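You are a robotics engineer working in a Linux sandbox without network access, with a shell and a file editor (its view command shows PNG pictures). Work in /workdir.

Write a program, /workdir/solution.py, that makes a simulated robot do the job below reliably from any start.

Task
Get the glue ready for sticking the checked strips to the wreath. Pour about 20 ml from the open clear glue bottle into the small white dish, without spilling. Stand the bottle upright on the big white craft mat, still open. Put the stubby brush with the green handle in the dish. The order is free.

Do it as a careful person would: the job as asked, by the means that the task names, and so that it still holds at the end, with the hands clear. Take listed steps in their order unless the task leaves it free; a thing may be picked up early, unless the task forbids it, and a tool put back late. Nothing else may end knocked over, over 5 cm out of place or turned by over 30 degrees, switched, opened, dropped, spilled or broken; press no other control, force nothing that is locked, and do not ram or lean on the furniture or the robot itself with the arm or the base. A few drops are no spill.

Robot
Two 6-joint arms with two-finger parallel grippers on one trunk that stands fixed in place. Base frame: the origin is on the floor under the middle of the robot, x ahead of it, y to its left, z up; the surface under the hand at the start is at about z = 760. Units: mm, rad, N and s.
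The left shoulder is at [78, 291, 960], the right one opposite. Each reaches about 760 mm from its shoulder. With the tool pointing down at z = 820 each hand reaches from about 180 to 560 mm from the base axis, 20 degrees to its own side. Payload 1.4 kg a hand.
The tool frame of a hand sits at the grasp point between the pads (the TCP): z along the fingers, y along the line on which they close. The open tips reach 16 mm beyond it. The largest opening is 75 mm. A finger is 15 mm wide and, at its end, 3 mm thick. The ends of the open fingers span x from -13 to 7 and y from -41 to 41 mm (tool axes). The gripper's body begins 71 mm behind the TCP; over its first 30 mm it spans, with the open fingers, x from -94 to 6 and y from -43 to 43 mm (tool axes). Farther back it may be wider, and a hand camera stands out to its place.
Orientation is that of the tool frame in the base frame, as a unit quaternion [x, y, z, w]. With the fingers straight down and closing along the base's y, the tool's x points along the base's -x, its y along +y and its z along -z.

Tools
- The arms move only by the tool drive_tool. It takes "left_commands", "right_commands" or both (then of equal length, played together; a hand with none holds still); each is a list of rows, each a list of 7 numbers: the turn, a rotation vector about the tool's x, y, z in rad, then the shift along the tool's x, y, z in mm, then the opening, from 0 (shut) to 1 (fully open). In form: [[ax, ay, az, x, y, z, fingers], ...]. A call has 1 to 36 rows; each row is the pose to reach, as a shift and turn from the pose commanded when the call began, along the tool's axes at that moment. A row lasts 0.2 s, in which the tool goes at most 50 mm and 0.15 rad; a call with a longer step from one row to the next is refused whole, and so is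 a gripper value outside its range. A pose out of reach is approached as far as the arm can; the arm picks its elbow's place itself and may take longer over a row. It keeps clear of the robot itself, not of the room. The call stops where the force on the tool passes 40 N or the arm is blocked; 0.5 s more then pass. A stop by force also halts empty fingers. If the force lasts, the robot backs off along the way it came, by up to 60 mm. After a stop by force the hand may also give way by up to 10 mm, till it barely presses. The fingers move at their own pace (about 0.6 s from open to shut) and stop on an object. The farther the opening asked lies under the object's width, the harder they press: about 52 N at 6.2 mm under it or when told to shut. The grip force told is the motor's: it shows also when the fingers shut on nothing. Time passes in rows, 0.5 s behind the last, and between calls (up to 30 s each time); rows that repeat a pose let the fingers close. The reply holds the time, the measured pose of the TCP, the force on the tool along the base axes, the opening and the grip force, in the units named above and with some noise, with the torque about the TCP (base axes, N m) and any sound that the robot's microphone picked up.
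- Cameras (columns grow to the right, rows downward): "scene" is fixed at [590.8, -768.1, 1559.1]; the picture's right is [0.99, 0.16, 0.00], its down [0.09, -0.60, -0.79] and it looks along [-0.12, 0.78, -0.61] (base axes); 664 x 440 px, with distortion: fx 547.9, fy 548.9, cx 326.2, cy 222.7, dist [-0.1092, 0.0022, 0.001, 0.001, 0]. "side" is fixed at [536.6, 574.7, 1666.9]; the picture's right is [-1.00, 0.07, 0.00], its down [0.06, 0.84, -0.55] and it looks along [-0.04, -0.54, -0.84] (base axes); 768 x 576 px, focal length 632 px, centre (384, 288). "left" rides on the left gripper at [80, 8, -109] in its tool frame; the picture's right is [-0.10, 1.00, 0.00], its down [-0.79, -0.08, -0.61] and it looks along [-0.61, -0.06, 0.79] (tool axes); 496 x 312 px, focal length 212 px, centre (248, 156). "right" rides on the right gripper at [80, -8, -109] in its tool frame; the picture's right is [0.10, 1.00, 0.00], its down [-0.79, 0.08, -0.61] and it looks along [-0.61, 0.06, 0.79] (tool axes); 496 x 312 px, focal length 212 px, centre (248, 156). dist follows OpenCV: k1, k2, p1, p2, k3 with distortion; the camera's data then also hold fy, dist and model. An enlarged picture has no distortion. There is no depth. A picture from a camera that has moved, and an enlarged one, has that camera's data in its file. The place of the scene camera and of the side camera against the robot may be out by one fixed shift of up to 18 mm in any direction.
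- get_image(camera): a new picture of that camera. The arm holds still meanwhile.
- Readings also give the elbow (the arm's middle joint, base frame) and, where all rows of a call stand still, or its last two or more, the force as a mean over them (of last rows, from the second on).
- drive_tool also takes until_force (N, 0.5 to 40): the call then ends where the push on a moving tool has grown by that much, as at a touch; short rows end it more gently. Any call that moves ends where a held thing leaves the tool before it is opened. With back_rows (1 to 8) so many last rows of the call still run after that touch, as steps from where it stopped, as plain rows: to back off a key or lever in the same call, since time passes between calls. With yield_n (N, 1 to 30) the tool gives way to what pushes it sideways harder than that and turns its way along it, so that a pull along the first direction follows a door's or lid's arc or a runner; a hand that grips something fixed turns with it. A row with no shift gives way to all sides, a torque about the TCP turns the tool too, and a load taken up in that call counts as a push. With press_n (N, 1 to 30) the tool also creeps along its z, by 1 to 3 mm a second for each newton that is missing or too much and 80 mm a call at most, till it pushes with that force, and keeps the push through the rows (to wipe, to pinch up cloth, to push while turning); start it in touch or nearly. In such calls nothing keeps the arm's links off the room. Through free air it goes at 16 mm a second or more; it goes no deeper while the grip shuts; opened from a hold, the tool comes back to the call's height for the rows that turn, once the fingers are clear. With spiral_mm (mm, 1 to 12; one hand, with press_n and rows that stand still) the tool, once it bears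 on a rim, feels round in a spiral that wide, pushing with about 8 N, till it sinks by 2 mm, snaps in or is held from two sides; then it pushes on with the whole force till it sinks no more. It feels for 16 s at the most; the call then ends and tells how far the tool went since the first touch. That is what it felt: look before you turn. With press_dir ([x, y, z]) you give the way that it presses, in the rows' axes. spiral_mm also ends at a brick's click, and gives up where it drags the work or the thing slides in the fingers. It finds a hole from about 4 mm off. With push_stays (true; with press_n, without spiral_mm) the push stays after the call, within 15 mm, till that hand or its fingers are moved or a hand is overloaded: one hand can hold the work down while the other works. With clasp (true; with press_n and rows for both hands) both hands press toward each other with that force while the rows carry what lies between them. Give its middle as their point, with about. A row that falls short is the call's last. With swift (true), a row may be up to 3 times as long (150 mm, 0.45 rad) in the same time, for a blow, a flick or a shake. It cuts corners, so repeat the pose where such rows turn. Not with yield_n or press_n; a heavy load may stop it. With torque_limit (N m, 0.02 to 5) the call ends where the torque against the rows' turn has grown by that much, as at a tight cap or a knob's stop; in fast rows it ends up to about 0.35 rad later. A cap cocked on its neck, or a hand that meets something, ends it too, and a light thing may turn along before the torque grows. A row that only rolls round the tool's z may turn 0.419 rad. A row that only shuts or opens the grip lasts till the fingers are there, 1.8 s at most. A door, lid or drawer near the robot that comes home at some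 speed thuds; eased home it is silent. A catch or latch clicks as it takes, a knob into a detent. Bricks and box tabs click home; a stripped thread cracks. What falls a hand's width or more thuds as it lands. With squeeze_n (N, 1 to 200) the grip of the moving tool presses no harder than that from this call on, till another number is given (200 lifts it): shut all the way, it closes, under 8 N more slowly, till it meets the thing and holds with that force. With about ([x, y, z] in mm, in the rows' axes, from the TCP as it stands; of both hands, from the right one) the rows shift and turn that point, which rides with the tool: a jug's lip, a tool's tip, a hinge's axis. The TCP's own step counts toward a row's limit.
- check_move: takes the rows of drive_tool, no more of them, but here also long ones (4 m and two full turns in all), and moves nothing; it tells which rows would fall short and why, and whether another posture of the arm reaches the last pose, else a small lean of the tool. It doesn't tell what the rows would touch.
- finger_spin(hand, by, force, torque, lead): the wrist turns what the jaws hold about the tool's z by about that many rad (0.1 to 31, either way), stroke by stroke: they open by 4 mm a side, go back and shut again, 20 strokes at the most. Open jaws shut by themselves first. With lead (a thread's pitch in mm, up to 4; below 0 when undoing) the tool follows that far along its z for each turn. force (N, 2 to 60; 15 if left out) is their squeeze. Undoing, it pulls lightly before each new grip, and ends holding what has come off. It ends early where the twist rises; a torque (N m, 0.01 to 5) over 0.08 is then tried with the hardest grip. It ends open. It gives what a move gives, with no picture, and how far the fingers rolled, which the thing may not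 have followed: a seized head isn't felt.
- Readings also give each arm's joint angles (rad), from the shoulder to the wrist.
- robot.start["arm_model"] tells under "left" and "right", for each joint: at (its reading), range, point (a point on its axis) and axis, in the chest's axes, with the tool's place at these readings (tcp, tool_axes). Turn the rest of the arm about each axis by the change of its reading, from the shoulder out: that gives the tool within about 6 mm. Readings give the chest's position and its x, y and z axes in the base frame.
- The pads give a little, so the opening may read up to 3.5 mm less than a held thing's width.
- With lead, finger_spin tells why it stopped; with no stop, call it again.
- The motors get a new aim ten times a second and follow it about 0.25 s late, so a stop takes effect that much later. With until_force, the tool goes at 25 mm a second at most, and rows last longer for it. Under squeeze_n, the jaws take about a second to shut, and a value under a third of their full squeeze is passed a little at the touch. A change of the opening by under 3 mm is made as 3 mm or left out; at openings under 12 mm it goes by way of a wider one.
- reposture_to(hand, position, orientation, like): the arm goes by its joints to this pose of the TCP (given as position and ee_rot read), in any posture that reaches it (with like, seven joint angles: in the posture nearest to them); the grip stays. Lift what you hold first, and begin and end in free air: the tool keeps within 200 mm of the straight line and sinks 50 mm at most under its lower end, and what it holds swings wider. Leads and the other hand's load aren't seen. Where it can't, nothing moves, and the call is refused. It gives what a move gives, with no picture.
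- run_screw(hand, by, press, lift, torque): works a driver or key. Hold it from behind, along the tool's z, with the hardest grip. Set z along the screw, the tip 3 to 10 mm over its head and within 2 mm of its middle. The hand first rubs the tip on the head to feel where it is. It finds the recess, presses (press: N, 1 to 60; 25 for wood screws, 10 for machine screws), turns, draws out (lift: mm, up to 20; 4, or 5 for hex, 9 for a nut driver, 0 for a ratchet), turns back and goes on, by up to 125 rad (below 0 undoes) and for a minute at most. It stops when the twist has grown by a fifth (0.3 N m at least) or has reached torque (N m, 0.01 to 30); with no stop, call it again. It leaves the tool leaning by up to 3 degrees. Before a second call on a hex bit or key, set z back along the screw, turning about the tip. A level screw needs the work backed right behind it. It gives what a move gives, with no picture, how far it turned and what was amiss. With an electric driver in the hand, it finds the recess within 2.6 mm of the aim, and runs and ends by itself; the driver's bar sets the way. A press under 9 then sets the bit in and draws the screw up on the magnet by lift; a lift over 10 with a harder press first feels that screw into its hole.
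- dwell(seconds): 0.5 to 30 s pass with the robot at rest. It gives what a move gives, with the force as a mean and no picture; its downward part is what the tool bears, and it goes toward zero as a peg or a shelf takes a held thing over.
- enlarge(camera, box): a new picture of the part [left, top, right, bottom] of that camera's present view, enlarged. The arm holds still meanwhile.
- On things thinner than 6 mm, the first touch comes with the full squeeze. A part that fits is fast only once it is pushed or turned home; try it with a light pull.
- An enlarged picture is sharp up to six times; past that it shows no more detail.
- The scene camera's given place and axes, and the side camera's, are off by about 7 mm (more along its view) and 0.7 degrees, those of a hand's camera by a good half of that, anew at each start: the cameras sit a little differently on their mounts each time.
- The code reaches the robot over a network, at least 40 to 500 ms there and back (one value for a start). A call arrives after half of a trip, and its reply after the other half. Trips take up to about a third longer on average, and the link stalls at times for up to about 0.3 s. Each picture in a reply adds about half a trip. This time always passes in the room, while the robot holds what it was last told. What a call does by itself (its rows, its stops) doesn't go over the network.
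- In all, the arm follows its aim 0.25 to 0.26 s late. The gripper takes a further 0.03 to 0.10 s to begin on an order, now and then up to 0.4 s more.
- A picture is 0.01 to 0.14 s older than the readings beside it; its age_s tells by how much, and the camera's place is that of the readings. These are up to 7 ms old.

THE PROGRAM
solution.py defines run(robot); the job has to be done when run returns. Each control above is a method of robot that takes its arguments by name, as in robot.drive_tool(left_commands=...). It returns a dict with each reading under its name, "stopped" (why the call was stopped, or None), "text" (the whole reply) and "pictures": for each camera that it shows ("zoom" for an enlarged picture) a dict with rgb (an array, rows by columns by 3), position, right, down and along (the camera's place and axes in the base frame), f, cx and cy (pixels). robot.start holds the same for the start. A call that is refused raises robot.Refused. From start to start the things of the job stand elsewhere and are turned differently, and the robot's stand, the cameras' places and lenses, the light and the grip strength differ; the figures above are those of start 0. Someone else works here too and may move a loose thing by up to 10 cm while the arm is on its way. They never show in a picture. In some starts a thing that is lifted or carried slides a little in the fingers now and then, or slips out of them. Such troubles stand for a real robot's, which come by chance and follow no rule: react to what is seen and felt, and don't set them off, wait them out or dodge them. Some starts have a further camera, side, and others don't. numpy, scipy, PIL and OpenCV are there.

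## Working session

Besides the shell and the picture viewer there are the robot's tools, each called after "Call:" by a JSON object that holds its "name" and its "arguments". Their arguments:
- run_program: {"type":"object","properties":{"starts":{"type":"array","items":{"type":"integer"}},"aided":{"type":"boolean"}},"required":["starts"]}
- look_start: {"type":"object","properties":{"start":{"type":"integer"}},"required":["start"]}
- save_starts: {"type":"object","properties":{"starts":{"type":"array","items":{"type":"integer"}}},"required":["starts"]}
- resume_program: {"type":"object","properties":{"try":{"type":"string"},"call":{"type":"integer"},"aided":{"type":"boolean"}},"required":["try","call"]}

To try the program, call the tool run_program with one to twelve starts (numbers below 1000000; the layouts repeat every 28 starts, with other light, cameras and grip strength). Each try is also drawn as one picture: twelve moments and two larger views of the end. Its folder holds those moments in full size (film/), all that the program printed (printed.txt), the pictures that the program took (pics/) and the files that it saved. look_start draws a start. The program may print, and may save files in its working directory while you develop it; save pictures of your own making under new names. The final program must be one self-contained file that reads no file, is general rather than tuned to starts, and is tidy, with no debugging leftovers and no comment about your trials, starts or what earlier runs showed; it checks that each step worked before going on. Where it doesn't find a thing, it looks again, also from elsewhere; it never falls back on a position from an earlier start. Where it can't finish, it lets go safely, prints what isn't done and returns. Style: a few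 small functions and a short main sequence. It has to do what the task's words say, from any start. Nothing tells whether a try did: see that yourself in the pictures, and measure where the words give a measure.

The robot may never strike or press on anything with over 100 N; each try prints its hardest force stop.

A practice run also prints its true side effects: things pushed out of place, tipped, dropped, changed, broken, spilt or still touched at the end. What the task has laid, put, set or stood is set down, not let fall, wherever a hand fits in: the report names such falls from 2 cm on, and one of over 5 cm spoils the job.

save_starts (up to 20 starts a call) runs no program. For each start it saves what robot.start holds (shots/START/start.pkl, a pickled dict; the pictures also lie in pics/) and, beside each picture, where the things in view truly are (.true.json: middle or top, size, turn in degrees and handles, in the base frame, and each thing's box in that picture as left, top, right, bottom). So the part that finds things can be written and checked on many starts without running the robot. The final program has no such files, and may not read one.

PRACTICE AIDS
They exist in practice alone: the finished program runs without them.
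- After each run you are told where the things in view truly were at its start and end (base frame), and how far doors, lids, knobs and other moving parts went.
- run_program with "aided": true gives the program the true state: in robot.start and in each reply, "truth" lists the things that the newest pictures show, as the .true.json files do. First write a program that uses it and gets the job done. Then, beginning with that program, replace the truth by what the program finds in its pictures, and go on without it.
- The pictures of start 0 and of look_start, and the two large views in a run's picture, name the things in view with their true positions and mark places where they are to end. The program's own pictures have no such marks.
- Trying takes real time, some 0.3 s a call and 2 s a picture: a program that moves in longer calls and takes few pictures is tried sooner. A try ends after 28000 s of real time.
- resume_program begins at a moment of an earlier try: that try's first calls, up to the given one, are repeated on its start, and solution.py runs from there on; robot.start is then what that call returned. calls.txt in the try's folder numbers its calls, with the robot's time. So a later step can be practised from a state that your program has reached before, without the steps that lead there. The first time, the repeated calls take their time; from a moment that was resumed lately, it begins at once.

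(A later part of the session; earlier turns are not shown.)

Call:
{"name": "run_program", "arguments": {"starts": [14,34,43,33,60,69,78,74,87,97,408,409], "aided": true}}

```text
start 14: the program ran to its end; ended at 191 s after 75 calls; force stops 0; side effects: none; picture: runs/038_start14/film.png
truly, at the start (base frame, mm): tacky glue bottle middle [456.0, -138.0, 818.0], turned -109.0 degrees; glue dish middle [351.0, 66.0, 775.0], turned -166.0 degrees; craft mat middle [783.0, 102.0, 761.0], turned -90.0 degrees; stubby brush middle [393.0, -52.0, 767.0], turned 125.0 degrees; spring clamp middle [493.0, 255.0, 765.0], turned -75.0 degrees; fifth clamp jaw middle [505.0, 262.0, 765.0], turned to -0.0 degrees (shut 0.0, open 34.0); glue bottle cap middle [350.0, -230.0, 779.0], turned -90.0 degrees; spring clamp middle [513.0, 320.0, 765.0], turned -24.0 degrees; fourth clamp jaw middle [515.0, 333.0, 765.0], turned to -0.0 degrees (shut 0.0, open 34.0); spring clamp middle [506.0, 373.0, 765.0], turned 22.0 degrees; third clamp jaw middle [498.0, 384.0, 765.0], turned to -0.0 degrees (shut 0.0, open 34.0); sponge middle [510.0, -675.0, 776.0]; glue stick middle [573.0, -298.0, 774.0], slid to 0.0 (shut 0.0, open 60.0); spring clamp middle [512.0, 429.0, 765.0], turned -12.0 degrees; glue gun switch middle [624.0, -377.0, 789.0], slid to -0.0 (shut 0.0, open 6.0); second clamp jaw middle [512.0, 443.0, 765.0], turned to -0.0 degrees (shut 0.0, open 34.0)
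truly, at the end (base frame, mm): tacky glue bottle middle [456.0, -138.0, 818.0], turned -109.0 degrees; glue dish middle [351.0, 66.0, 775.0], turned -166.0 degrees; craft mat middle [783.0, 102.0, 761.0], turned -90.0 degrees; stubby brush middle [357.0, 59.0, 785.0], turned 126.0 degrees
truly, parts that move: fifth clamp jaw turns from 0 (shut) to 34 (open) degrees: -0 at the start, -0 to -0 on the way, -0 at the end; fourth clamp jaw turns from 0 (shut) to 34 (open) degrees: -0 at the start, -0 to -0 on the way, -0 at the end; third clamp jaw turns from 0 (shut) to 34 (open) degrees: -0 at the start, -0 to -0 on the way, -0 at the end; glue stick slides from 0 (shut) to 60 (open) mm: 0 at the start, 0 to 0 on the way, 0 at the end; glue gun switch slides from 0 (shut) to 6 (open) mm: -0 at the start, -0 to -0 on the way, -0 at the end; second clamp jaw turns from 0 (shut) to 34 (open) degrees: -0 at the start, -0 to -0 on the way, -0 at the end; glue gun trigger turns from 0 (shut) to 17 (open) degrees: -0 at the start, -0 to -0 on the way, -0 at the end
put_brush: the brush left the fingers
The dish holds about 0.0 ml of glue.

start 34: the program ran to its end; ended at 103 s after 43 calls; force stops 0; side effects: none; picture: runs/038_start34/film.png
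truly, at the start (base frame, mm): tacky glue bottle middle [361.0, -59.0, 818.0], turned 153.0 degrees; glue dish middle [392.0, 84.0, 775.0], turned 66.0 degrees; craft mat middle [783.0, 52.0, 761.0], turned -90.0 degrees; stubby brush middle [290.0, -141.0, 767.0], turned 150.0 degrees; glue bottle cap middle [350.0, -280.0, 779.0], turned -90.0 degrees; spring clamp middle [493.0, 205.0, 765.0], turned -75.0 degrees; fifth clamp jaw middle [505.0, 212.0, 765.0], turned to -0.0 degrees (shut 0.0, open 34.0); spring clamp middle [513.0, 270.0, 765.0], turned -24.0 degrees; fourth clamp jaw middle [515.0, 283.0, 765.0], turned to -0.0 degrees (shut 0.0, open 34.0); spring clamp middle [506.0, 323.0, 765.0], turned 22.0 degrees; third clamp jaw middle [498.0, 334.0, 765.0], turned to -0.0 degrees (shut 0.0, open 34.0); spring clamp middle [512.0, 379.0, 765.0], turned -12.0 degrees; glue stick middle [573.0, -348.0, 774.0], slid to 0.0 (shut 0.0, open 60.0); second clamp jaw middle [512.0, 393.0, 765.0], turned to -0.0 degrees (shut 0.0, open 34.0); spring clamp middle [510.0, 428.0, 765.0], turned 10.0 degrees; first clamp jaw middle [504.0, 441.0, 765.0], turned to -0.0 degrees (shut 0.0, open 34.0)
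truly, at the end (base frame, mm): tacky glue bottle middle [361.0, -59.0, 818.0], turned 153.0 degrees; glue dish middle [401.0, 81.0, 775.0], turned 60.0 degrees; craft mat middle [783.0, 52.0, 761.0], turned -90.0 degrees; stubby brush middle [398.0, 91.0, 785.0], turned -56.0 degrees
truly, parts that move: fifth clamp jaw turns from 0 (shut) to 34 (open) degrees: -0 at the start, -0 to -0 on the way, -0 at the end; fourth clamp jaw turns from 0 (shut) to 34 (open) degrees: -0 at the start, -0 to -0 on the way, -0 at the end; third clamp jaw turns from 0 (shut) to 34 (open) degrees: -0 at the start, -0 to -0 on the way, -0 at the end; glue stick slides from 0 (shut) to 60 (open) mm: 0 at the start, 0 to 0 on the way, 0 at the end; second clamp jaw turns from 0 (shut) to 34 (open) degrees: -0 at the start, -0 to -0 on the way, -0 at the end; first clamp jaw turns from 0 (shut) to 34 (open) degrees: -0 at the start, -0 to -0 on the way, -0 at the end; glue gun switch slides from 0 (shut) to 6 (open) mm: -0 at the start, -0 to -0 on the way, -0 at the end; glue gun trigger turns from 0 (shut) to 17 (open) degrees: -0 at the start, -0 to -0 on the way, -0 at the end
The dish holds about 0.0 ml of glue.

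start 43: the program ran to its end; ended at 78 s after 38 calls; force stops 0; side effects: none; picture: runs/038_start43/film.png
truly, at the start (base frame, mm): tacky glue bottle middle [417.0, -203.0, 818.0], turned -141.0 degrees; glue dish middle [382.0, 127.0, 775.0], turned -153.0 degrees; craft mat middle [783.0, 52.0, 761.0], turned -90.0 degrees; stubby brush middle [278.0, -214.0, 767.0], turned -170.0 degrees; spring clamp middle [493.0, 205.0, 765.0], turned -75.0 degrees; fifth clamp jaw middle [505.0, 212.0, 765.0], turned to -0.0 degrees (shut 0.0, open 34.0); glue bottle cap middle [350.0, -280.0, 779.0], turned -90.0 degrees; spring clamp middle [513.0, 270.0, 765.0], turned -24.0 degrees; fourth clamp jaw middle [515.0, 283.0, 765.0], turned to -0.0 degrees (shut 0.0, open 34.0); spring clamp middle [506.0, 323.0, 765.0], turned 22.0 degrees; third clamp jaw middle [498.0, 334.0, 765.0], turned to -0.0 degrees (shut 0.0, open 34.0); spring clamp middle [512.0, 379.0, 765.0], turned -12.0 degrees; second clamp jaw middle [512.0, 393.0, 765.0], turned to -0.0 degrees (shut 0.0, open 34.0); glue stick middle [573.0, -348.0, 774.0], slid to 0.0 (shut 0.0, open 60.0); spring clamp middle [510.0, 428.0, 765.0], turned 10.0 degrees; sponge middle [510.0, -725.0, 776.0]
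truly, at the end (base frame, mm): tacky glue bottle middle [417.0, -203.0, 818.0], turned -141.0 degrees; glue dish middle [382.0, 127.0, 775.0], turned -153.0 degrees; craft mat middle [783.0, 52.0, 761.0], turned -90.0 degrees; stubby brush middle [390.0, 131.0, 785.0], turned -152.0 degrees
truly, parts that move: fifth clamp jaw turns from 0 (shut) to 34 (open) degrees: -0 at the start, -0 to -0 on the way, -0 at the end; fourth clamp jaw turns from 0 (shut) to 34 (open) degrees: -0 at the start, -0 to -0 on the way, -0 at the end; third clamp jaw turns from 0 (shut) to 34 (open) degrees: -0 at the start, -0 to -0 on the way, -0 at the end; second clamp jaw turns from 0 (shut) to 34 (open) degrees: -0 at the start, -0 to -0 on the way, -0 at the end; glue stick slides from 0 (shut) to 60 (open) mm: 0 at the start, 0 to 0 on the way, 0 at the end; glue gun trigger turns from 0 (shut) to 17 (open) degrees: -0 at the start, -0 to -0 on the way, -0 at the end; glue gun switch slides from 0 (shut) to 6 (open) mm: -0 at the start, -0 to -0 on the way, -0 at the end; first clamp jaw turns from 0 (shut) to 34 (open) degrees: -0 at the start, -0 to -0 on the way, -0 at the end
The dish holds about 0.0 ml of glue.

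start 33: the program ran to its end; ended at 96 s after 47 calls; force stops 0; side effects: none; picture: runs/038_start33/film.png
truly, at the start (base frame, mm): tacky glue bottle middle [371.0, -169.0, 818.0], turned -139.0 degrees; glue dish middle [288.0, 101.0, 775.0], turned 3.0 degrees; craft mat middle [733.0, 102.0, 761.0], turned -90.0 degrees; stubby brush middle [276.0, -29.0, 767.0], turned -77.0 degrees; glue bottle cap middle [300.0, -230.0, 779.0], turned -90.0 degrees; spring clamp middle [443.0, 255.0, 765.0], turned -75.0 degrees; fifth clamp jaw middle [455.0, 262.0, 765.0], turned to -0.0 degrees (shut 0.0, open 34.0); spring clamp middle [463.0, 320.0, 765.0], turned -24.0 degrees; fourth clamp jaw middle [465.0, 333.0, 765.0], turned to -0.0 degrees (shut 0.0, open 34.0); spring clamp middle [456.0, 373.0, 765.0], turned 22.0 degrees; glue stick middle [523.0, -298.0, 774.0], slid to 0.0 (shut 0.0, open 60.0); third clamp jaw middle [448.0, 384.0, 765.0], turned to -0.0 degrees (shut 0.0, open 34.0); spring clamp middle [462.0, 429.0, 765.0], turned -12.0 degrees; second clamp jaw middle [462.0, 443.0, 765.0], turned to -0.0 degrees (shut 0.0, open 34.0); glue gun middle [636.0, -332.0, 774.0], turned 6.0 degrees; glue gun switch middle [574.0, -377.0, 789.0], slid to -0.0 (shut 0.0, open 6.0)
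truly, at the end (base frame, mm): tacky glue bottle middle [371.0, -169.0, 818.0], turned -139.0 degrees; glue dish middle [288.0, 101.0, 775.0], turned 3.0 degrees; craft mat middle [733.0, 102.0, 761.0], turned -90.0 degrees; stubby brush middle [277.0, 93.0, 786.0], turned 28.0 degrees
truly, parts that move: fifth clamp jaw turns from 0 (shut) to 34 (open) degrees: -0 at the start, -0 to -0 on the way, -0 at the end; fourth clamp jaw turns from 0 (shut) to 34 (open) degrees: -0 at the start, -0 to -0 on the way, -0 at the end; glue stick slides from 0 (shut) to 60 (open) mm: 0 at the start, 0 to 0 on the way, 0 at the end; third clamp jaw turns from 0 (shut) to 34 (open) degrees: -0 at the start, -0 to -0 on the way, -0 at the end; second clamp jaw turns from 0 (shut) to 34 (open) degrees: -0 at the start, -0 to -0 on the way, -0 at the end; glue gun switch slides from 0 (shut) to 6 (open) mm: -0 at the start, -0 to -0 on the way, -0 at the end; glue gun trigger turns from 0 (shut) to 17 (open) degrees: -0 at the start, -0 to -0 on the way, -0 at the end; first clamp jaw turns from 0 (shut) to 34 (open) degrees: -0 at the start, -0 to -0 on the way, -0 at the end
The dish holds about 0.0 ml of glue.

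start 60: the program ran to its end; ended at 141 s after 60 calls; force stops 0; side effects: none; picture: runs/038_start60/film.png
truly, at the start (base frame, mm): tacky glue bottle middle [358.0, -217.0, 818.0], turned -30.0 degrees; glue dish middle [425.0, 6.0, 775.0], turned 156.0 degrees; craft mat middle [733.0, 52.0, 761.0], turned -90.0 degrees; stubby brush middle [203.0, -148.0, 767.0], turned -94.0 degrees; glue bottle cap middle [300.0, -280.0, 779.0], turned -90.0 degrees; spring clamp middle [443.0, 205.0, 765.0], turned -75.0 degrees; fifth clamp jaw middle [455.0, 212.0, 765.0], turned to -0.0 degrees (shut 0.0, open 34.0); glue stick middle [523.0, -348.0, 774.0], slid to 0.0 (shut 0.0, open 60.0); spring clamp middle [463.0, 270.0, 765.0], turned -24.0 degrees; fourth clamp jaw middle [465.0, 283.0, 765.0], turned to -0.0 degrees (shut 0.0, open 34.0); spring clamp middle [456.0, 323.0, 765.0], turned 22.0 degrees; third clamp jaw middle [448.0, 334.0, 765.0], turned to -0.0 degrees (shut 0.0, open 34.0); glue gun switch middle [574.0, -427.0, 789.0], slid to -0.0 (shut 0.0, open 6.0); glue gun middle [636.0, -382.0, 774.0], turned 6.0 degrees; glue gun trigger middle [616.0, -377.0, 774.0], turned to -0.0 degrees (shut 0.0, open 17.0); spring clamp middle [462.0, 379.0, 765.0], turned -12.0 degrees
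truly, at the end (base frame, mm): tacky glue bottle middle [358.0, -217.0, 818.0], turned -30.0 degrees; glue dish middle [425.0, 6.0, 775.0], turned 156.0 degrees; craft mat middle [733.0, 52.0, 761.0], turned -90.0 degrees; stubby brush middle [419.0, -3.0, 785.0], turned 52.0 degrees
truly, parts that move: fifth clamp jaw turns from 0 (shut) to 34 (open) degrees: -0 at the start, -0 to -0 on the way, -0 at the end; glue stick slides from 0 (shut) to 60 (open) mm: 0 at the start, 0 to 0 on the way, 0 at the end; fourth clamp jaw turns from 0 (shut) to 34 (open) degrees: -0 at the start, -0 to -0 on the way, -0 at the end; third clamp jaw turns from 0 (shut) to 34 (open) degrees: -0 at the start, -0 to -0 on the way, -0 at the end; glue gun switch slides from 0 (shut) to 6 (open) mm: -0 at the start, -0 to -0 on the way, -0 at the end; glue gun trigger turns from 0 (shut) to 17 (open) degrees: -0 at the start, -0 to -0 on the way, -0 at the end; first clamp jaw turns from 0 (shut) to 34 (open) degrees: -0 at the start, -0 to -0 on the way, -0 at the end; second clamp jaw turns from 0 (shut) to 34 (open) degrees: -0 at the start, -0 to -0 on the way, -0 at the end
The dish holds about 0.0 ml of glue.

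start 69: the program ran to its end; ended at 108 s after 46 calls; force stops 0; side effects: none; picture: runs/038_start69/film.png
truly, at the start (base frame, mm): tacky glue bottle middle [400.0, -291.0, 818.0], turned 120.0 degrees; glue dish middle [314.0, 115.0, 775.0], turned -88.0 degrees; craft mat middle [733.0, 52.0, 761.0], turned -90.0 degrees; stubby brush middle [211.0, -40.0, 767.0], turned 161.0 degrees; glue bottle cap middle [300.0, -280.0, 779.0], turned -90.0 degrees; spring clamp middle [443.0, 205.0, 765.0], turned -75.0 degrees; fifth clamp jaw middle [455.0, 212.0, 765.0], turned to -0.0 degrees (shut 0.0, open 34.0); glue stick middle [523.0, -348.0, 774.0], slid to 0.0 (shut 0.0, open 60.0); spring clamp middle [463.0, 270.0, 765.0], turned -24.0 degrees; fourth clamp jaw middle [465.0, 283.0, 765.0], turned to -0.0 degrees (shut 0.0, open 34.0); sponge middle [460.0, -725.0, 776.0]; spring clamp middle [456.0, 323.0, 765.0], turned 22.0 degrees; third clamp jaw middle [448.0, 334.0, 765.0], turned to -0.0 degrees (shut 0.0, open 34.0); glue gun middle [636.0, -382.0, 774.0], turned 6.0 degrees; glue gun trigger middle [616.0, -377.0, 774.0], turned to -0.0 degrees (shut 0.0, open 17.0); spring clamp middle [462.0, 379.0, 765.0], turned -12.0 degrees
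truly, at the end (base frame, mm): tacky glue bottle middle [400.0, -291.0, 818.0], turned 120.0 degrees; glue dish middle [314.0, 115.0, 775.0], turned -88.0 degrees; craft mat middle [733.0, 52.0, 761.0], turned -90.0 degrees; stubby brush middle [310.0, 106.0, 785.0], turned 71.0 degrees; glue bottle cap middle [300.0, -280.0, 779.0], turned -90.0 degrees
truly, parts that move: fifth clamp jaw turns from 0 (shut) to 34 (open) degrees: -0 at the start, -0 to -0 on the way, -0 at the end; glue stick slides from 0 (shut) to 60 (open) mm: 0 at the start, 0 to 0 on the way, 0 at the end; fourth clamp jaw turns from 0 (shut) to 34 (open) degrees: -0 at the start, -0 to -0 on the way, -0 at the end; third clamp jaw turns from 0 (shut) to 34 (open) degrees: -0 at the start, -0 to -0 on the way, -0 at the end; glue gun trigger turns from 0 (shut) to 17 (open) degrees: -0 at the start, -0 to -0 on the way, -0 at the end; second clamp jaw turns from 0 (shut) to 34 (open) degrees: -0 at the start, -0 to -0 on the way, -0 at the end; first clamp jaw turns from 0 (shut) to 34 (open) degrees: -0 at the start, -0 to -0 on the way, -0 at the end
put_brush: the brush is not where it was seen
The dish holds about 0.0 ml of glue.

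start 78: the program ran to its end; ended at 81 s after 40 calls; force stops 0; side effects: none; picture: runs/038_start78/film.png
truly, at the start (base frame, mm): tacky glue bottle middle [640.0, -29.0, 818.0], turned 63.0 degrees; glue dish middle [487.0, -63.0, 775.0], turned 6.0 degrees; craft mat middle [764.0, 273.0, 761.0], turned -45.0 degrees; stubby brush middle [582.0, -189.0, 767.0], turned 87.0 degrees; spring clamp middle [452.0, 176.0, 765.0], turned -30.0 degrees; third clamp jaw middle [363.0, 270.0, 765.0], turned to -0.0 degrees (shut 0.0, open 34.0); spring clamp middle [376.0, 268.0, 765.0], turned 67.0 degrees; spring clamp middle [419.0, 235.0, 765.0], turned 21.0 degrees; fifth clamp jaw middle [455.0, 189.0, 765.0], turned to -0.0 degrees (shut 0.0, open 34.0); fourth clamp jaw middle [411.0, 247.0, 765.0], turned to -0.0 degrees (shut 0.0, open 34.0); spring clamp middle [342.0, 312.0, 765.0], turned 33.0 degrees; second clamp jaw middle [331.0, 321.0, 765.0], turned to -0.0 degrees (shut 0.0, open 34.0); spring clamp middle [305.0, 345.0, 765.0], turned 55.0 degrees; first clamp jaw middle [292.0, 350.0, 765.0], turned to -0.0 degrees (shut 0.0, open 34.0)
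truly, at the end (base frame, mm): tacky glue bottle middle [640.0, -29.0, 818.0], turned 63.0 degrees; glue dish middle [487.0, -64.0, 775.0], turned 6.0 degrees; craft mat middle [764.0, 273.0, 761.0], turned -45.0 degrees; stubby brush middle [490.0, -72.0, 785.0], turned 109.0 degrees; wire wreath ring middle [247.0, 502.0, 767.0], turned -33.0 degrees; fabric strip middle [196.0, 744.0, 762.0], its own corners [[41.0, 566.0, 762.0], [394.0, 872.0, 760.0], [371.0, 907.0, 760.0], [12.0, 595.0, 765.0]], 100% lying open; first clamp jaw middle [292.0, 350.0, 765.0], turned to -0.0 degrees (shut 0.0, open 34.0); spring clamp middle [305.0, 345.0, 765.0], turned 55.0 degrees; stringy fabric strip middle [274.0, 715.0, 762.0], its own corners [[107.0, 550.0, 760.0], [482.0, 831.0, 763.0], [460.0, 866.0, 761.0], [77.0, 579.0, 765.0]], 100% lying open; fabric strip middle [174.0, 822.0, 762.0], its own corners [[24.0, 638.0, 762.0], [360.0, 967.0, 760.0], [333.0, 999.0, 760.0], [-5.0, 668.0, 760.0]], 100% lying open; second clamp jaw middle [331.0, 321.0, 765.0], turned to -0.0 degrees (shut 0.0, open 34.0); spring clamp middle [342.0, 312.0, 765.0], turned 33.0 degrees
truly, parts that move: third clamp jaw turns from 0 (shut) to 34 (open) degrees: -0 at the start, -0 to -0 on the way, -0 at the end; fifth clamp jaw turns from 0 (shut) to 34 (open) degrees: -0 at the start, -0 to -0 on the way, -0 at the end; fourth clamp jaw turns from 0 (shut) to 34 (open) degrees: -0 at the start, -0 to -0 on the way, -0 at the end; second clamp jaw turns from 0 (shut) to 34 (open) degrees: -0 at the start, -0 to -0 on the way, -0 at the end; first clamp jaw turns from 0 (shut) to 34 (open) degrees: -0 at the start, -0 to -0 on the way, -0 at the end; glue stick slides from 0 (shut) to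 60 (open) mm: 0 at the start, 0 to 0 on the way, 0 at the end; glue gun trigger turns from 0 (shut) to 17 (open) degrees: -0 at the start, -0 to -0 on the way, -0 at the end
The dish holds about 0.0 ml of glue.

start 74: the program ran to its end; ended at 180 s after 72 calls; force stops 0; side effects: none; picture: runs/038_start74/film.png
truly, at the start (base frame, mm): tacky glue bottle middle [149.0, -473.0, 818.0], turned 161.0 degrees; glue dish middle [348.0, -180.0, 775.0], turned 140.0 degrees; craft mat middle [591.0, -517.0, 761.0], turned -135.0 degrees; stubby brush middle [221.0, -410.0, 767.0], turned -160.0 degrees; glue bottle cap middle [50.0, -445.0, 779.0], turned -135.0 degrees; spring clamp middle [494.0, -204.0, 765.0], turned -120.0 degrees; fifth clamp jaw middle [507.0, -208.0, 765.0], turned to -0.0 degrees (shut 0.0, open 34.0); spring clamp middle [554.0, -172.0, 765.0], turned -69.0 degrees; fourth clamp jaw middle [565.0, -164.0, 765.0], turned to -0.0 degrees (shut 0.0, open 34.0); spring clamp middle [587.0, -129.0, 765.0], turned -23.0 degrees; third clamp jaw middle [588.0, -115.0, 765.0], turned to -0.0 degrees (shut 0.0, open 34.0); glue stick middle [159.0, -652.0, 774.0], slid to 0.0 (shut 0.0, open 60.0); spring clamp middle [630.0, -94.0, 765.0], turned -57.0 degrees; second clamp jaw middle [639.0, -84.0, 765.0], turned to -0.0 degrees (shut 0.0, open 34.0)
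truly, at the end (base frame, mm): tacky glue bottle middle [149.0, -473.0, 818.0], turned 161.0 degrees; glue dish middle [348.0, -180.0, 775.0], turned 140.0 degrees; craft mat middle [591.0, -517.0, 761.0], turned -135.0 degrees; stubby brush middle [356.0, -176.0, 785.0], turned -155.0 degrees; glue bottle cap middle [50.0, -445.0, 779.0], turned -135.0 degrees; glue stick middle [159.0, -652.0, 774.0], slid to 0.0 (shut 0.0, open 60.0); glue gun switch middle [140.0, -743.0, 789.0], slid to -0.0 (shut 0.0, open 6.0); glue gun middle [215.0, -756.0, 774.0], turned -39.0 degrees; glue gun trigger middle [205.0, -737.0, 774.0], turned to -0.0 degrees (shut 0.0, open 17.0); sponge middle [-152.0, -873.0, 776.0]; clear ruler middle [337.0, -686.0, 763.0], turned -130.0 degrees
truly, parts that move: fifth clamp jaw turns from 0 (shut) to 34 (open) degrees: -0 at the start, -0 to -0 on the way, -0 at the end; fourth clamp jaw turns from 0 (shut) to 34 (open) degrees: -0 at the start, -0 to -0 on the way, -0 at the end; third clamp jaw turns from 0 (shut) to 34 (open) degrees: -0 at the start, -0 to -0 on the way, -0 at the end; glue stick slides from 0 (shut) to 60 (open) mm: 0 at the start, 0 to 0 on the way, 0 at the end; second clamp jaw turns from 0 (shut) to 34 (open) degrees: -0 at the start, -0 to -0 on the way, -0 at the end; glue gun switch slides from 0 (shut) to 6 (open) mm: -0 at the start, -0 to -0 on the way, -0 at the end; glue gun trigger turns from 0 (shut) to 17 (open) degrees: -0 at the start, -0 to -0 on the way, -0 at the end; first clamp jaw turns from 0 (shut) to 34 (open) degrees: -0 at the start, -0 to -0 on the way, -0 at the end
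put_brush: the brush left the fingers
The dish holds about 0.0 ml of glue.

start 87: the program ran to its end; ended at 276 s after 121 calls; force stops 0; side effects: none; picture: runs/038_start87/film.png
truly, at the start (base frame, mm): tacky glue bottle middle [730.0, -48.0, 818.0], turned -95.0 degrees; glue dish middle [438.0, -5.0, 775.0], turned -127.0 degrees; craft mat middle [764.0, 273.0, 761.0], turned -45.0 degrees; stubby brush middle [579.0, -220.0, 767.0], turned 18.0 degrees; third clamp jaw middle [363.0, 270.0, 765.0], turned to -0.0 degrees (shut 0.0, open 34.0); spring clamp middle [376.0, 268.0, 765.0], turned 67.0 degrees; spring clamp middle [419.0, 235.0, 765.0], turned 21.0 degrees; fourth clamp jaw middle [411.0, 247.0, 765.0], turned to -0.0 degrees (shut 0.0, open 34.0); spring clamp middle [452.0, 176.0, 765.0], turned -30.0 degrees; spring clamp middle [342.0, 312.0, 765.0], turned 33.0 degrees; fifth clamp jaw middle [455.0, 189.0, 765.0], turned to -0.0 degrees (shut 0.0, open 34.0); second clamp jaw middle [331.0, 321.0, 765.0], turned to -0.0 degrees (shut 0.0, open 34.0); spring clamp middle [305.0, 345.0, 765.0], turned 55.0 degrees; first clamp jaw middle [292.0, 350.0, 765.0], turned to -0.0 degrees (shut 0.0, open 34.0); wire wreath ring middle [247.0, 502.0, 767.0], turned -33.0 degrees
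truly, at the end (base frame, mm): tacky glue bottle middle [730.0, -48.0, 818.0], turned -95.0 degrees; glue dish middle [436.0, 0.0, 775.0], turned -126.0 degrees; craft mat middle [764.0, 273.0, 761.0], turned -45.0 degrees; stubby brush middle [445.0, -4.0, 785.0], turned 146.0 degrees; wire wreath ring middle [247.0, 502.0, 767.0], turned -33.0 degrees; fabric strip middle [196.0, 744.0, 762.0], its own corners [[41.0, 566.0, 762.0], [394.0, 872.0, 760.0], [371.0, 907.0, 760.0], [12.0, 595.0, 765.0]], 100% lying open; first clamp jaw middle [292.0, 350.0, 765.0], turned to -0.0 degrees (shut 0.0, open 34.0); stringy fabric strip middle [274.0, 715.0, 762.0], its own corners [[107.0, 550.0, 760.0], [482.0, 831.0, 763.0], [460.0, 866.0, 761.0], [77.0, 579.0, 765.0]], 100% lying open; spring clamp middle [305.0, 345.0, 765.0], turned 55.0 degrees; fabric strip middle [174.0, 822.0, 762.0], its own corners [[24.0, 638.0, 762.0], [360.0, 967.0, 760.0], [333.0, 999.0, 760.0], [-5.0, 668.0, 760.0]], 100% lying open; second clamp jaw middle [331.0, 321.0, 765.0], turned to -0.0 degrees (shut 0.0, open 34.0)
truly, parts that move: third clamp jaw turns from 0 (shut) to 34 (open) degrees: -0 at the start, -0 to -0 on the way, -0 at the end; fourth clamp jaw turns from 0 (shut) to 34 (open) degrees: -0 at the start, -0 to -0 on the way, -0 at the end; fifth clamp jaw turns from 0 (shut) to 34 (open) degrees: -0 at the start, -0 to -0 on the way, -0 at the end; second clamp jaw turns from 0 (shut) to 34 (open) degrees: -0 at the start, -0 to -0 on the way, -0 at the end; first clamp jaw turns from 0 (shut) to 34 (open) degrees: -0 at the start, -0 to -0 on the way, -0 at the end; glue stick slides from 0 (shut) to 60 (open) mm: 0 at the start, 0 to 0 on the way, 0 at the end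; glue gun switch slides from 0 (shut) to 6 (open) mm: -0 at the start, -0 to -0 on the way, -0 at the end; glue gun trigger turns from 0 (shut) to 17 (open) degrees: -0 at the start, -0 to -0 on the way, -0 at the end
put_brush: the brush left the fingers
put_brush: the brush left the fingers
put_brush: the brush left the fingers
The dish holds about 0.0 ml of glue.

start 97: the program ran to its end; ended at 78 s after 40 calls; force stops 0; side effects: none; picture: runs/038_start97/film.png
truly, at the start (base frame, mm): tacky glue bottle middle [400.0, -291.0, 818.0], turned 120.0 degrees; glue dish middle [314.0, 115.0, 775.0], turned -88.0 degrees; craft mat middle [733.0, 52.0, 761.0], turned -90.0 degrees; stubby brush middle [211.0, -40.0, 767.0], turned 161.0 degrees; spring clamp middle [443.0, 205.0, 765.0], turned -75.0 degrees; fifth clamp jaw middle [455.0, 212.0, 765.0], turned to -0.0 degrees (shut 0.0, open 34.0); glue bottle cap middle [300.0, -280.0, 779.0], turned -90.0 degrees; spring clamp middle [463.0, 270.0, 765.0], turned -24.0 degrees; fourth clamp jaw middle [465.0, 283.0, 765.0], turned to -0.0 degrees (shut 0.0, open 34.0); spring clamp middle [456.0, 323.0, 765.0], turned 22.0 degrees; third clamp jaw middle [448.0, 334.0, 765.0], turned to -0.0 degrees (shut 0.0, open 34.0); glue stick middle [523.0, -348.0, 774.0], slid to 0.0 (shut 0.0, open 60.0); spring clamp middle [462.0, 379.0, 765.0], turned -12.0 degrees; second clamp jaw middle [462.0, 393.0, 765.0], turned to -0.0 degrees (shut 0.0, open 34.0); sponge middle [460.0, -725.0, 776.0]; spring clamp middle [460.0, 428.0, 765.0], turned 10.0 degrees
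truly, at the end (base frame, mm): tacky glue bottle middle [400.0, -291.0, 818.0], turned 120.0 degrees; glue dish middle [314.0, 115.0, 775.0], turned -88.0 degrees; craft mat middle [733.0, 52.0, 761.0], turned -90.0 degrees; stubby brush middle [322.0, 111.0, 785.0], turned 153.0 degrees; glue bottle cap middle [300.0, -280.0, 779.0], turned -90.0 degrees
truly, parts that move: fifth clamp jaw turns from 0 (shut) to 34 (open) degrees: -0 at the start, -0 to -0 on the way, -0 at the end; fourth clamp jaw turns from 0 (shut) to 34 (open) degrees: -0 at the start, -0 to -0 on the way, -0 at the end; third clamp jaw turns from 0 (shut) to 34 (open) degrees: -0 at the start, -0 to -0 on the way, -0 at the end; glue stick slides from 0 (shut) to 60 (open) mm: 0 at the start, 0 to 0 on the way, 0 at the end; second clamp jaw turns from 0 (shut) to 34 (open) degrees: -0 at the start, -0 to -0 on the way, -0 at the end; glue gun trigger turns from 0 (shut) to 17 (open) degrees: -0 at the start, -0 to -0 on the way, -0 at the end; first clamp jaw turns from 0 (shut) to 34 (open) degrees: -0 at the start, -0 to -0 on the way, -0 at the end
The dish holds about 0.0 ml of glue.

start 408: the program ran to its end; ended at 87 s after 40 calls; force stops 0; side effects: none; picture: runs/038_start408/film.png
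truly, at the start (base frame, mm): tacky glue bottle middle [323.0, -224.0, 818.0], turned -58.0 degrees; glue dish middle [465.0, 8.0, 775.0], turned 121.0 degrees; craft mat middle [733.0, 52.0, 761.0], turned -90.0 degrees; stubby brush middle [313.0, -52.0, 767.0], turned 161.0 degrees; glue bottle cap middle [300.0, -280.0, 779.0], turned -90.0 degrees; spring clamp middle [443.0, 205.0, 765.0], turned -75.0 degrees; fifth clamp jaw middle [455.0, 212.0, 765.0], turned to -0.0 degrees (shut 0.0, open 34.0); spring clamp middle [463.0, 270.0, 765.0], turned -24.0 degrees; glue stick middle [523.0, -348.0, 774.0], slid to 0.0 (shut 0.0, open 60.0); fourth clamp jaw middle [465.0, 283.0, 765.0], turned to -0.0 degrees (shut 0.0, open 34.0); spring clamp middle [456.0, 323.0, 765.0], turned 22.0 degrees; third clamp jaw middle [448.0, 334.0, 765.0], turned to -0.0 degrees (shut 0.0, open 34.0); glue gun middle [636.0, -382.0, 774.0], turned 6.0 degrees; spring clamp middle [462.0, 379.0, 765.0], turned -12.0 degrees; glue gun trigger middle [616.0, -377.0, 774.0], turned to -0.0 degrees (shut 0.0, open 17.0); second clamp jaw middle [462.0, 393.0, 765.0], turned to -0.0 degrees (shut 0.0, open 34.0)
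truly, at the end (base frame, mm): tacky glue bottle middle [323.0, -224.0, 818.0], turned -58.0 degrees; glue dish middle [465.0, 8.0, 775.0], turned 121.0 degrees; craft mat middle [733.0, 52.0, 761.0], turned -90.0 degrees; stubby brush middle [475.0, 10.0, 785.0], turned -157.0 degrees; glue bottle cap middle [300.0, -280.0, 779.0], turned -90.0 degrees
truly, parts that move: fifth clamp jaw turns from 0 (shut) to 34 (open) degrees: -0 at the start, -0 to -0 on the way, -0 at the end; glue stick slides from 0 (shut) to 60 (open) mm: 0 at the start, 0 to 0 on the way, 0 at the end; fourth clamp jaw turns from 0 (shut) to 34 (open) degrees: -0 at the start, -0 to -0 on the way, -0 at the end; third clamp jaw turns from 0 (shut) to 34 (open) degrees: -0 at the start, -0 to -0 on the way, -0 at the end; glue gun trigger turns from 0 (shut) to 17 (open) degrees: -0 at the start, -0 to -0 on the way, -0 at the end; second clamp jaw turns from 0 (shut) to 34 (open) degrees: -0 at the start, -0 to -0 on the way, -0 at the end
The dish holds about 0.0 ml of glue.

start 409: the program ran to its end; ended at 95 s after 43 calls; force stops 0; side effects: none; picture: runs/038_start409/film.png
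truly, at the start (base frame, mm): tacky glue bottle middle [391.0, -60.0, 818.0], turned 8.0 degrees; glue dish middle [297.0, 69.0, 775.0], turned -70.0 degrees; craft mat middle [733.0, 102.0, 761.0], turned -90.0 degrees; stubby brush middle [282.0, -141.0, 767.0], turned 177.0 degrees; glue bottle cap middle [300.0, -230.0, 779.0], turned -90.0 degrees; spring clamp middle [443.0, 255.0, 765.0], turned -75.0 degrees; fifth clamp jaw middle [455.0, 262.0, 765.0], turned to -0.0 degrees (shut 0.0, open 34.0); spring clamp middle [463.0, 320.0, 765.0], turned -24.0 degrees; glue stick middle [523.0, -298.0, 774.0], slid to 0.0 (shut 0.0, open 60.0); fourth clamp jaw middle [465.0, 333.0, 765.0], turned to -0.0 degrees (shut 0.0, open 34.0); spring clamp middle [456.0, 373.0, 765.0], turned 22.0 degrees; third clamp jaw middle [448.0, 384.0, 765.0], turned to -0.0 degrees (shut 0.0, open 34.0); spring clamp middle [462.0, 429.0, 765.0], turned -12.0 degrees; glue gun middle [636.0, -332.0, 774.0], turned 6.0 degrees; second clamp jaw middle [462.0, 443.0, 765.0], turned to -0.0 degrees (shut 0.0, open 34.0); glue gun trigger middle [616.0, -327.0, 774.0], turned to -0.0 degrees (shut 0.0, open 17.0)
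truly, at the end (base frame, mm): tacky glue bottle middle [391.0, -60.0, 818.0], turned 8.0 degrees; glue dish middle [298.0, 72.0, 775.0], turned -82.0 degrees; craft mat middle [733.0, 102.0, 761.0], turned -90.0 degrees; stubby brush middle [291.0, 82.0, 795.0], turned -5.0 degrees; glue bottle cap middle [300.0, -230.0, 779.0], turned -90.0 degrees
truly, parts that move: fifth clamp jaw turns from 0 (shut) to 34 (open) degrees: -0 at the start, -0 to -0 on the way, -0 at the end; glue stick slides from 0 (shut) to 60 (open) mm: 0 at the start, 0 to 0 on the way, 0 at the end; fourth clamp jaw turns from 0 (shut) to 34 (open) degrees: -0 at the start, -0 to -0 on the way, -0 at the end; third clamp jaw turns from 0 (shut) to 34 (open) degrees: -0 at the start, -0 to -0 on the way, -0 at the end; second clamp jaw turns from 0 (shut) to 34 (open) degrees: -0 at the start, -0 to -0 on the way, -0 at the end; glue gun trigger turns from 0 (shut) to 17 (open) degrees: -0 at the start, -0 to -0 on the way, -0 at the end; first clamp jaw turns from 0 (shut) to 34 (open) degrees: -0 at the start, -0 to -0 on the way, -0 at the end
The dish holds about 0.0 ml of glue.
```

```bash
cd /workdir; for r in 409 34; do echo "== $r"; sed -n '/squee/,$p' runs/038_start$r/log.txt | cut -c1-200 | grep -v "^zoom\|enlarge"; done; grep -h "carry z" runs/038_start{14,43,33,60,69,78,74,87,97,408}/log.txt | awk 'NR<60' | cut -c1-110 | grep "slant \[-\?[0-9]\. " | head -40
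```

```text
== 409
19 t47 r 12r [304 -132 776] F [1 1 8] w 31.2 press=3 squee=5 err [1 0 0] 1.4d
> carry z [-2. 8. 18. 28. 38. 48. 58.] slant [-0. -0. -0. -0. -0. -0. -0.]
20 t50 r 8r [284 -145 822] F [1 0 -2] w 31.2 err [-19 -13 -15] 5.3d
> carry z [44. 46. 49. 51. 53. 56. 58.] slant [-2. -2. -1. -1. -1. -0. -0.]
21 t51 r 5r [302 -136 836] F [0 0 -2] w 31.2 err [-2 -4 0] 0.9d
> carry z [58. 95. 126. 145. 145. 121. 71.] slant [-0. 10. 18. 20. 14. 5. -0.]
22 t57 r 24r [487 -95 932] F [-8 -4 -3] w 31.2 err [3 4 8] 1.3d
23 t63 r 23r [302 150 848] F [-6 -15 -2] w 30.4 err [-1 -1 -1] 0.9d
24 get_image right brush[344 127 834]/-1/5
> locate dish 1.25 [276.7 99.4 748.7] lean[2.7 -6.1] yaw0
> offset [-15.9 16.4 -11.5] view 0.92
> hover dish right 45 ease [4.6 39.6 9.1]
> carry z [70. 73. 74. 75. 77. 81. 92.] slant [-0. 2. 6. 10. 17. 25. 34.]
25 t66 r 10r [286 15 861] F [5 6 0] w 30.4 err [2 0 -7] 1.2d
26 get_image right brush[310 -2 835]/1/35
> locate dish 1.08 [284.8 96.4 765.6] lean[-0.5 -4.7] yaw-0
> offset [-9.4 14.1 5.5] view 1.00
> carry z [84. 88. 92. 96. 100. 104. 108.] slant [34. 34. 34. 34. 34. 34. 34.]
27 t69 r 7r [263 102 892] F [-6 -10 -2] w 30.4 err [3 0 7] 1.8d
> carry z [116. 110. 105. 100. 95. 90. 85.] slant [34. 34. 34. 34. 34. 34. 34.]
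28 t71 r 4r [260 102 862] F [-2 -3 0] w 30.4 err [0 -1 1] 1.8d
> carry z [86. 80. 75. 70. 65. 60. 55.] slant [34. 34. 34. 34. 34. 34. 34.]
29 t73 r 6r [261 104 835] F [1 1 2] w 30.4 err [1 2 3] 1.9d
> carry z [58. 56. 54. 52. 50. 48. 46.] slant [34. 34. 34. 34. 34. 34. 34.]
30 t74 r 4r [260 104 820] F [4 4 2] w 30.0 err [-1 1 -2] 2.0d
31 t76 r 1r [260 103 820] F [0 0 2] w 49.8 err [0 0 0] 1.9d
32 t78 r 8r [256 98 852] F [4 5 -2] w 49.8 err [-4 -5 -13] 1.0d
33 t80 r 6r [262 108 922] F [-1 -3 -3] w 49.8 err [5 9 2] 2.5d
34 t84 r 17r [253 38 919] F [4 8 2] w 49.8 err [-4 -8 3] 0.7d
35 get_image right dish[298 72 775]/-82/0 brush[291 82 795]/-5/3
> locate dish 0.84 [287. 103.1 773.9] lean[0.8 -1.7] yaw0
> offset [-6.6 22.2 13.9] view 1.00
> brush_is_in_dish True
36 t86 r 2r [252 37 936] F [0 0 -3] w 49.8 err [-1 -1 -4] 0.9d
37 t90 r 15r [342 -422 973] F [6 -1 3] w 49.8 err [1 1 6] 0.9d
38 t94 r 15r [-10 -514 974] F [-1 -1 1] w 49.8 err [2 -4 -3] 1.1d
The dish holds about 0.0 ml of glue.
39 get_image scene
== 34
17 t51 r 12r [318 -135 781] F [-1 2 7] w 29.2 press=3 squee=5 err [4 4 0] 3.0d
> carry z [3. 13. 23. 33. 43. 53. 63.] slant [-0. -0. -0. -0. -0. -0. -0.]
18 t53 r 8r [307 -146 826] F [0 1 -2] w 29.2 err [-12 -12 -15] 0.8d
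> carry z [48. 51. 53. 56. 58. 61. 63.] slant [-0. -0. -0. -0. -0. -0. -0.]
19 t55 r 3r [319 -134 846] F [-3 -3 0] w 29.2 err [0 1 5] 0.5d
> carry z [68. 91. 110. 109. 95. 87. 105.] slant [-0. 6. -10. -29. -29. -0. 34.]
20 t60 r 21r [534 -291 882] F [-4 0 1] w 29.2 err [-3 1 1] 0.7d
21 t65 r 21r [598 -256 869] F [-7 0 0] w 29.2 err [2 -4 3] 0.7d
22 t70 r 20r [420 44 885] F [-10 -4 -1] w 29.2 err [4 1 0] 0.6d
23 get_image right brush[435 19 855]/-55/37
> locate dish 1.43 [394.9 94.4 762.8] lean[0.7 -1.] yaw0
> offset [13.3 17.9 2.8] view 0.92
> hover dish right 88 ease [36.1 36.5 7.9]
> carry z [106. 101. 99. 101. 106. 114. 126.] slant [34. 31. 29. 28. 29. 31. 34.]
24 t73 r 6r [440 47 904] F [-11 -5 -2] w 29.2 err [0 3 0] 0.8d
25 get_image right brush[454 22 874]/-56/39
> locate dish 1.43 [399. 92.8 762.] lean[-0.3 0.6] yaw0
> offset [16.8 17.2 2.] view 1.00
> carry z [125. 122. 119. 115. 112. 109. 105.] slant [34. 34. 34. 34. 34. 34. 34.]
26 t76 r 7r [383 117 873] F [0 0 -1] w 29.2 err [-1 -2 -11] 1.2d
> carry z [94. 92. 90. 88. 85. 83. 81.] slant [34. 34. 34. 34. 34. 34. 34.]
27 t77 r 2r [385 119 869] F [1 1 0] w 29.2 err [1 1 9] 0.2d
> carry z [90. 88. 87. 86. 84. 83. 81.] slant [34. 34. 34. 34. 34. 34. 34.]
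28 t78 r 1r [385 119 862] F [1 1 2] w 29.2 err [1 1 2] 0.3d
> carry z [83. 77. 72. 67. 62. 57. 51.] slant [34. 34. 34. 34. 34. 34. 34.]
29 t80 r 6r [384 119 836] F [-4 -2 0] w 29.2 err [-1 0 6] 0.7d
> carry z [57. 54. 52. 49. 47. 45. 42.] slant [34. 34. 34. 34. 34. 34. 34.]
30 t81 r 4r [384 119 822] F [0 0 1] w 29.2 err [0 1 1] 0.7d
31 t82 r 1r [385 119 822] F [0 0 1] w 49.9 err [0 0 -1] 0.8d
32 t85 r 8r [381 116 848] F [4 2 -1] w 49.9 err [-4 -4 -18] 0.9d
33 t87 r 6r [383 118 927] F [1 0 -2] w 49.9 err [2 2 7] 0.3d
34 t92 r 18r [349 65 912] F [7 8 2] w 49.9 err [-1 0 -1] 1.1d
35 get_image right dish[401 81 775]/60/0 brush[398 91 785]/-56/29
> locate dish 0.92 [410.8 106.5 769.5] lean[-1.5 -3.] yaw-0
> offset [28.1 29. 9.5] view 1.00
> brush_is_in_dish True
36 t94 r 3r [350 66 944] F [-2 -2 -2] w 49.9 err [1 1 4] 0.7d
37 t98 r 15r [403 -428 985] F [4 -1 2] w 49.9 err [2 1 -1] 0.6d
38 t101 r 14r [-13 -513 979] F [-1 -4 2] w 49.9 err [-1 -3 2] 0.5d
The dish holds about 0.0 ml of glue.
39 get_image scene
> carry z [-3. 6. 16. 26. 36. 46. 56.] slant [0. 0. 0. 0. 0. 0. 0.]
> carry z [-2. 7. 17. 27. 37. 47. 57.] slant [-0. -0. -0. -0. -0. -0. -0.]
> carry z [42. 61. 76. 87. 93. 94. 91.] slant [-0. -0. 0. 1. 1. 1. -0.]
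> carry z [100. 96. 94. 94. 95. 98. 103.] slant [-0. 6. 11. 17. 23. 28. 34.]
> carry z [-2. 8. 18. 28. 38. 48. 58.] slant [-0. -0. -0. -0. -0. -0. -0.]
> carry z [48. 77. 105. 125. 133. 124. 100.] slant [0. 12. 20. 27. 31. 34. 34.]
> carry z [2. 12. 22. 31. 41. 51. 61.] slant [-4. -4. -4. -4. -4. -4. -4.]
> carry z [40. 43. 47. 50. 54. 58. 62.] slant [1. 0. -1. -2. -3. -3. -4.]
> carry z [63. 80. 92. 99. 102. 99. 92.] slant [-4. -6. -6. -5. -3. -1. -0.]
> carry z [92. 97. 101. 105. 108. 111. 113.] slant [0. 5. 11. 17. 22. 28. 34.]
> carry z [2. 12. 22. 32. 42. 51. 61.] slant [-0. -0. -0. -0. -0. -0. -0.]
> carry z [36. 40. 45. 49. 53. 57. 62.] slant [4. 4. 3. 2. 1. 1. 0.]
> carry z [62. 79. 92. 100. 104. 102. 95.] slant [0. -2. -2. -1. -0. 1. 0.]
> carry z [98. 95. 94. 94. 95. 98. 104.] slant [0. 5. 10. 15. 20. 27. 34.]
> carry z [2. 12. 22. 32. 41. 51. 61.] slant [0. 0. 0. 0. 0. 0. 0.]
> carry z [45. 66. 82. 92. 95. 89. 75.] slant [-0. 2. 3. 3. 2. 1. 0.]
> carry z [82. 88. 92. 95. 98. 102. 110.] slant [0. 2. 6. 11. 17. 25. 34.]
> carry z [0. 10. 20. 30. 40. 50. 60.] slant [-0. -0. -0. -0. -0. -0. -0.]
> carry z [28. 33. 39. 44. 49. 55. 60.] slant [-0. -0. -0. -0. -0. -0. -0.]
> carry z [65. 67. 69. 70. 71. 71. 71.] slant [-0. -0. -0. -0. -0. -0. 0.]
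> carry z [83. 83. 84. 87. 92. 99. 108.] slant [-0. 5. 11. 17. 22. 28. 34.]
> carry z [-2. 8. 18. 28. 38. 48. 58.] slant [0. 0. 0. 0. 0. 0. 0.]
> carry z [-2. 8. 18. 28. 38. 48. 57.] slant [-0. -0. -0. -0. -0. -0. -0.]
> carry z [44. 63. 79. 87. 89. 84. 70.] slant [0. 2. 3. 4. 3. 2. 0.]
> carry z [77. 82. 86. 90. 95. 101. 108.] slant [-0. 4. 9. 14. 20. 27. 34.]
```

```bash
cd /workdir; python3 - <<'E'
import cv2,glob,numpy as np
ims=[]
for r in ('038_start409','038_start34','029_start34'):
    fs=sorted(glob.glob(f'runs/{r}/pics/*_left.png')+glob.glob(f'runs/{r}/pics/*_right.png'))
    for f in fs[-3:]:
        im=cv2.imread(f);cv2.putText(im,r[9:]+' '+f[-13:],(4,14),0,.5,(0,0,255),1);ims.append(cv2.resize(im,(496,312)))
cv2.imwrite('v/a.png',np.vstack([np.hstack(ims[i:i+3]) for i in range(0,9,3)]))
E
```

```text
(no output)
```

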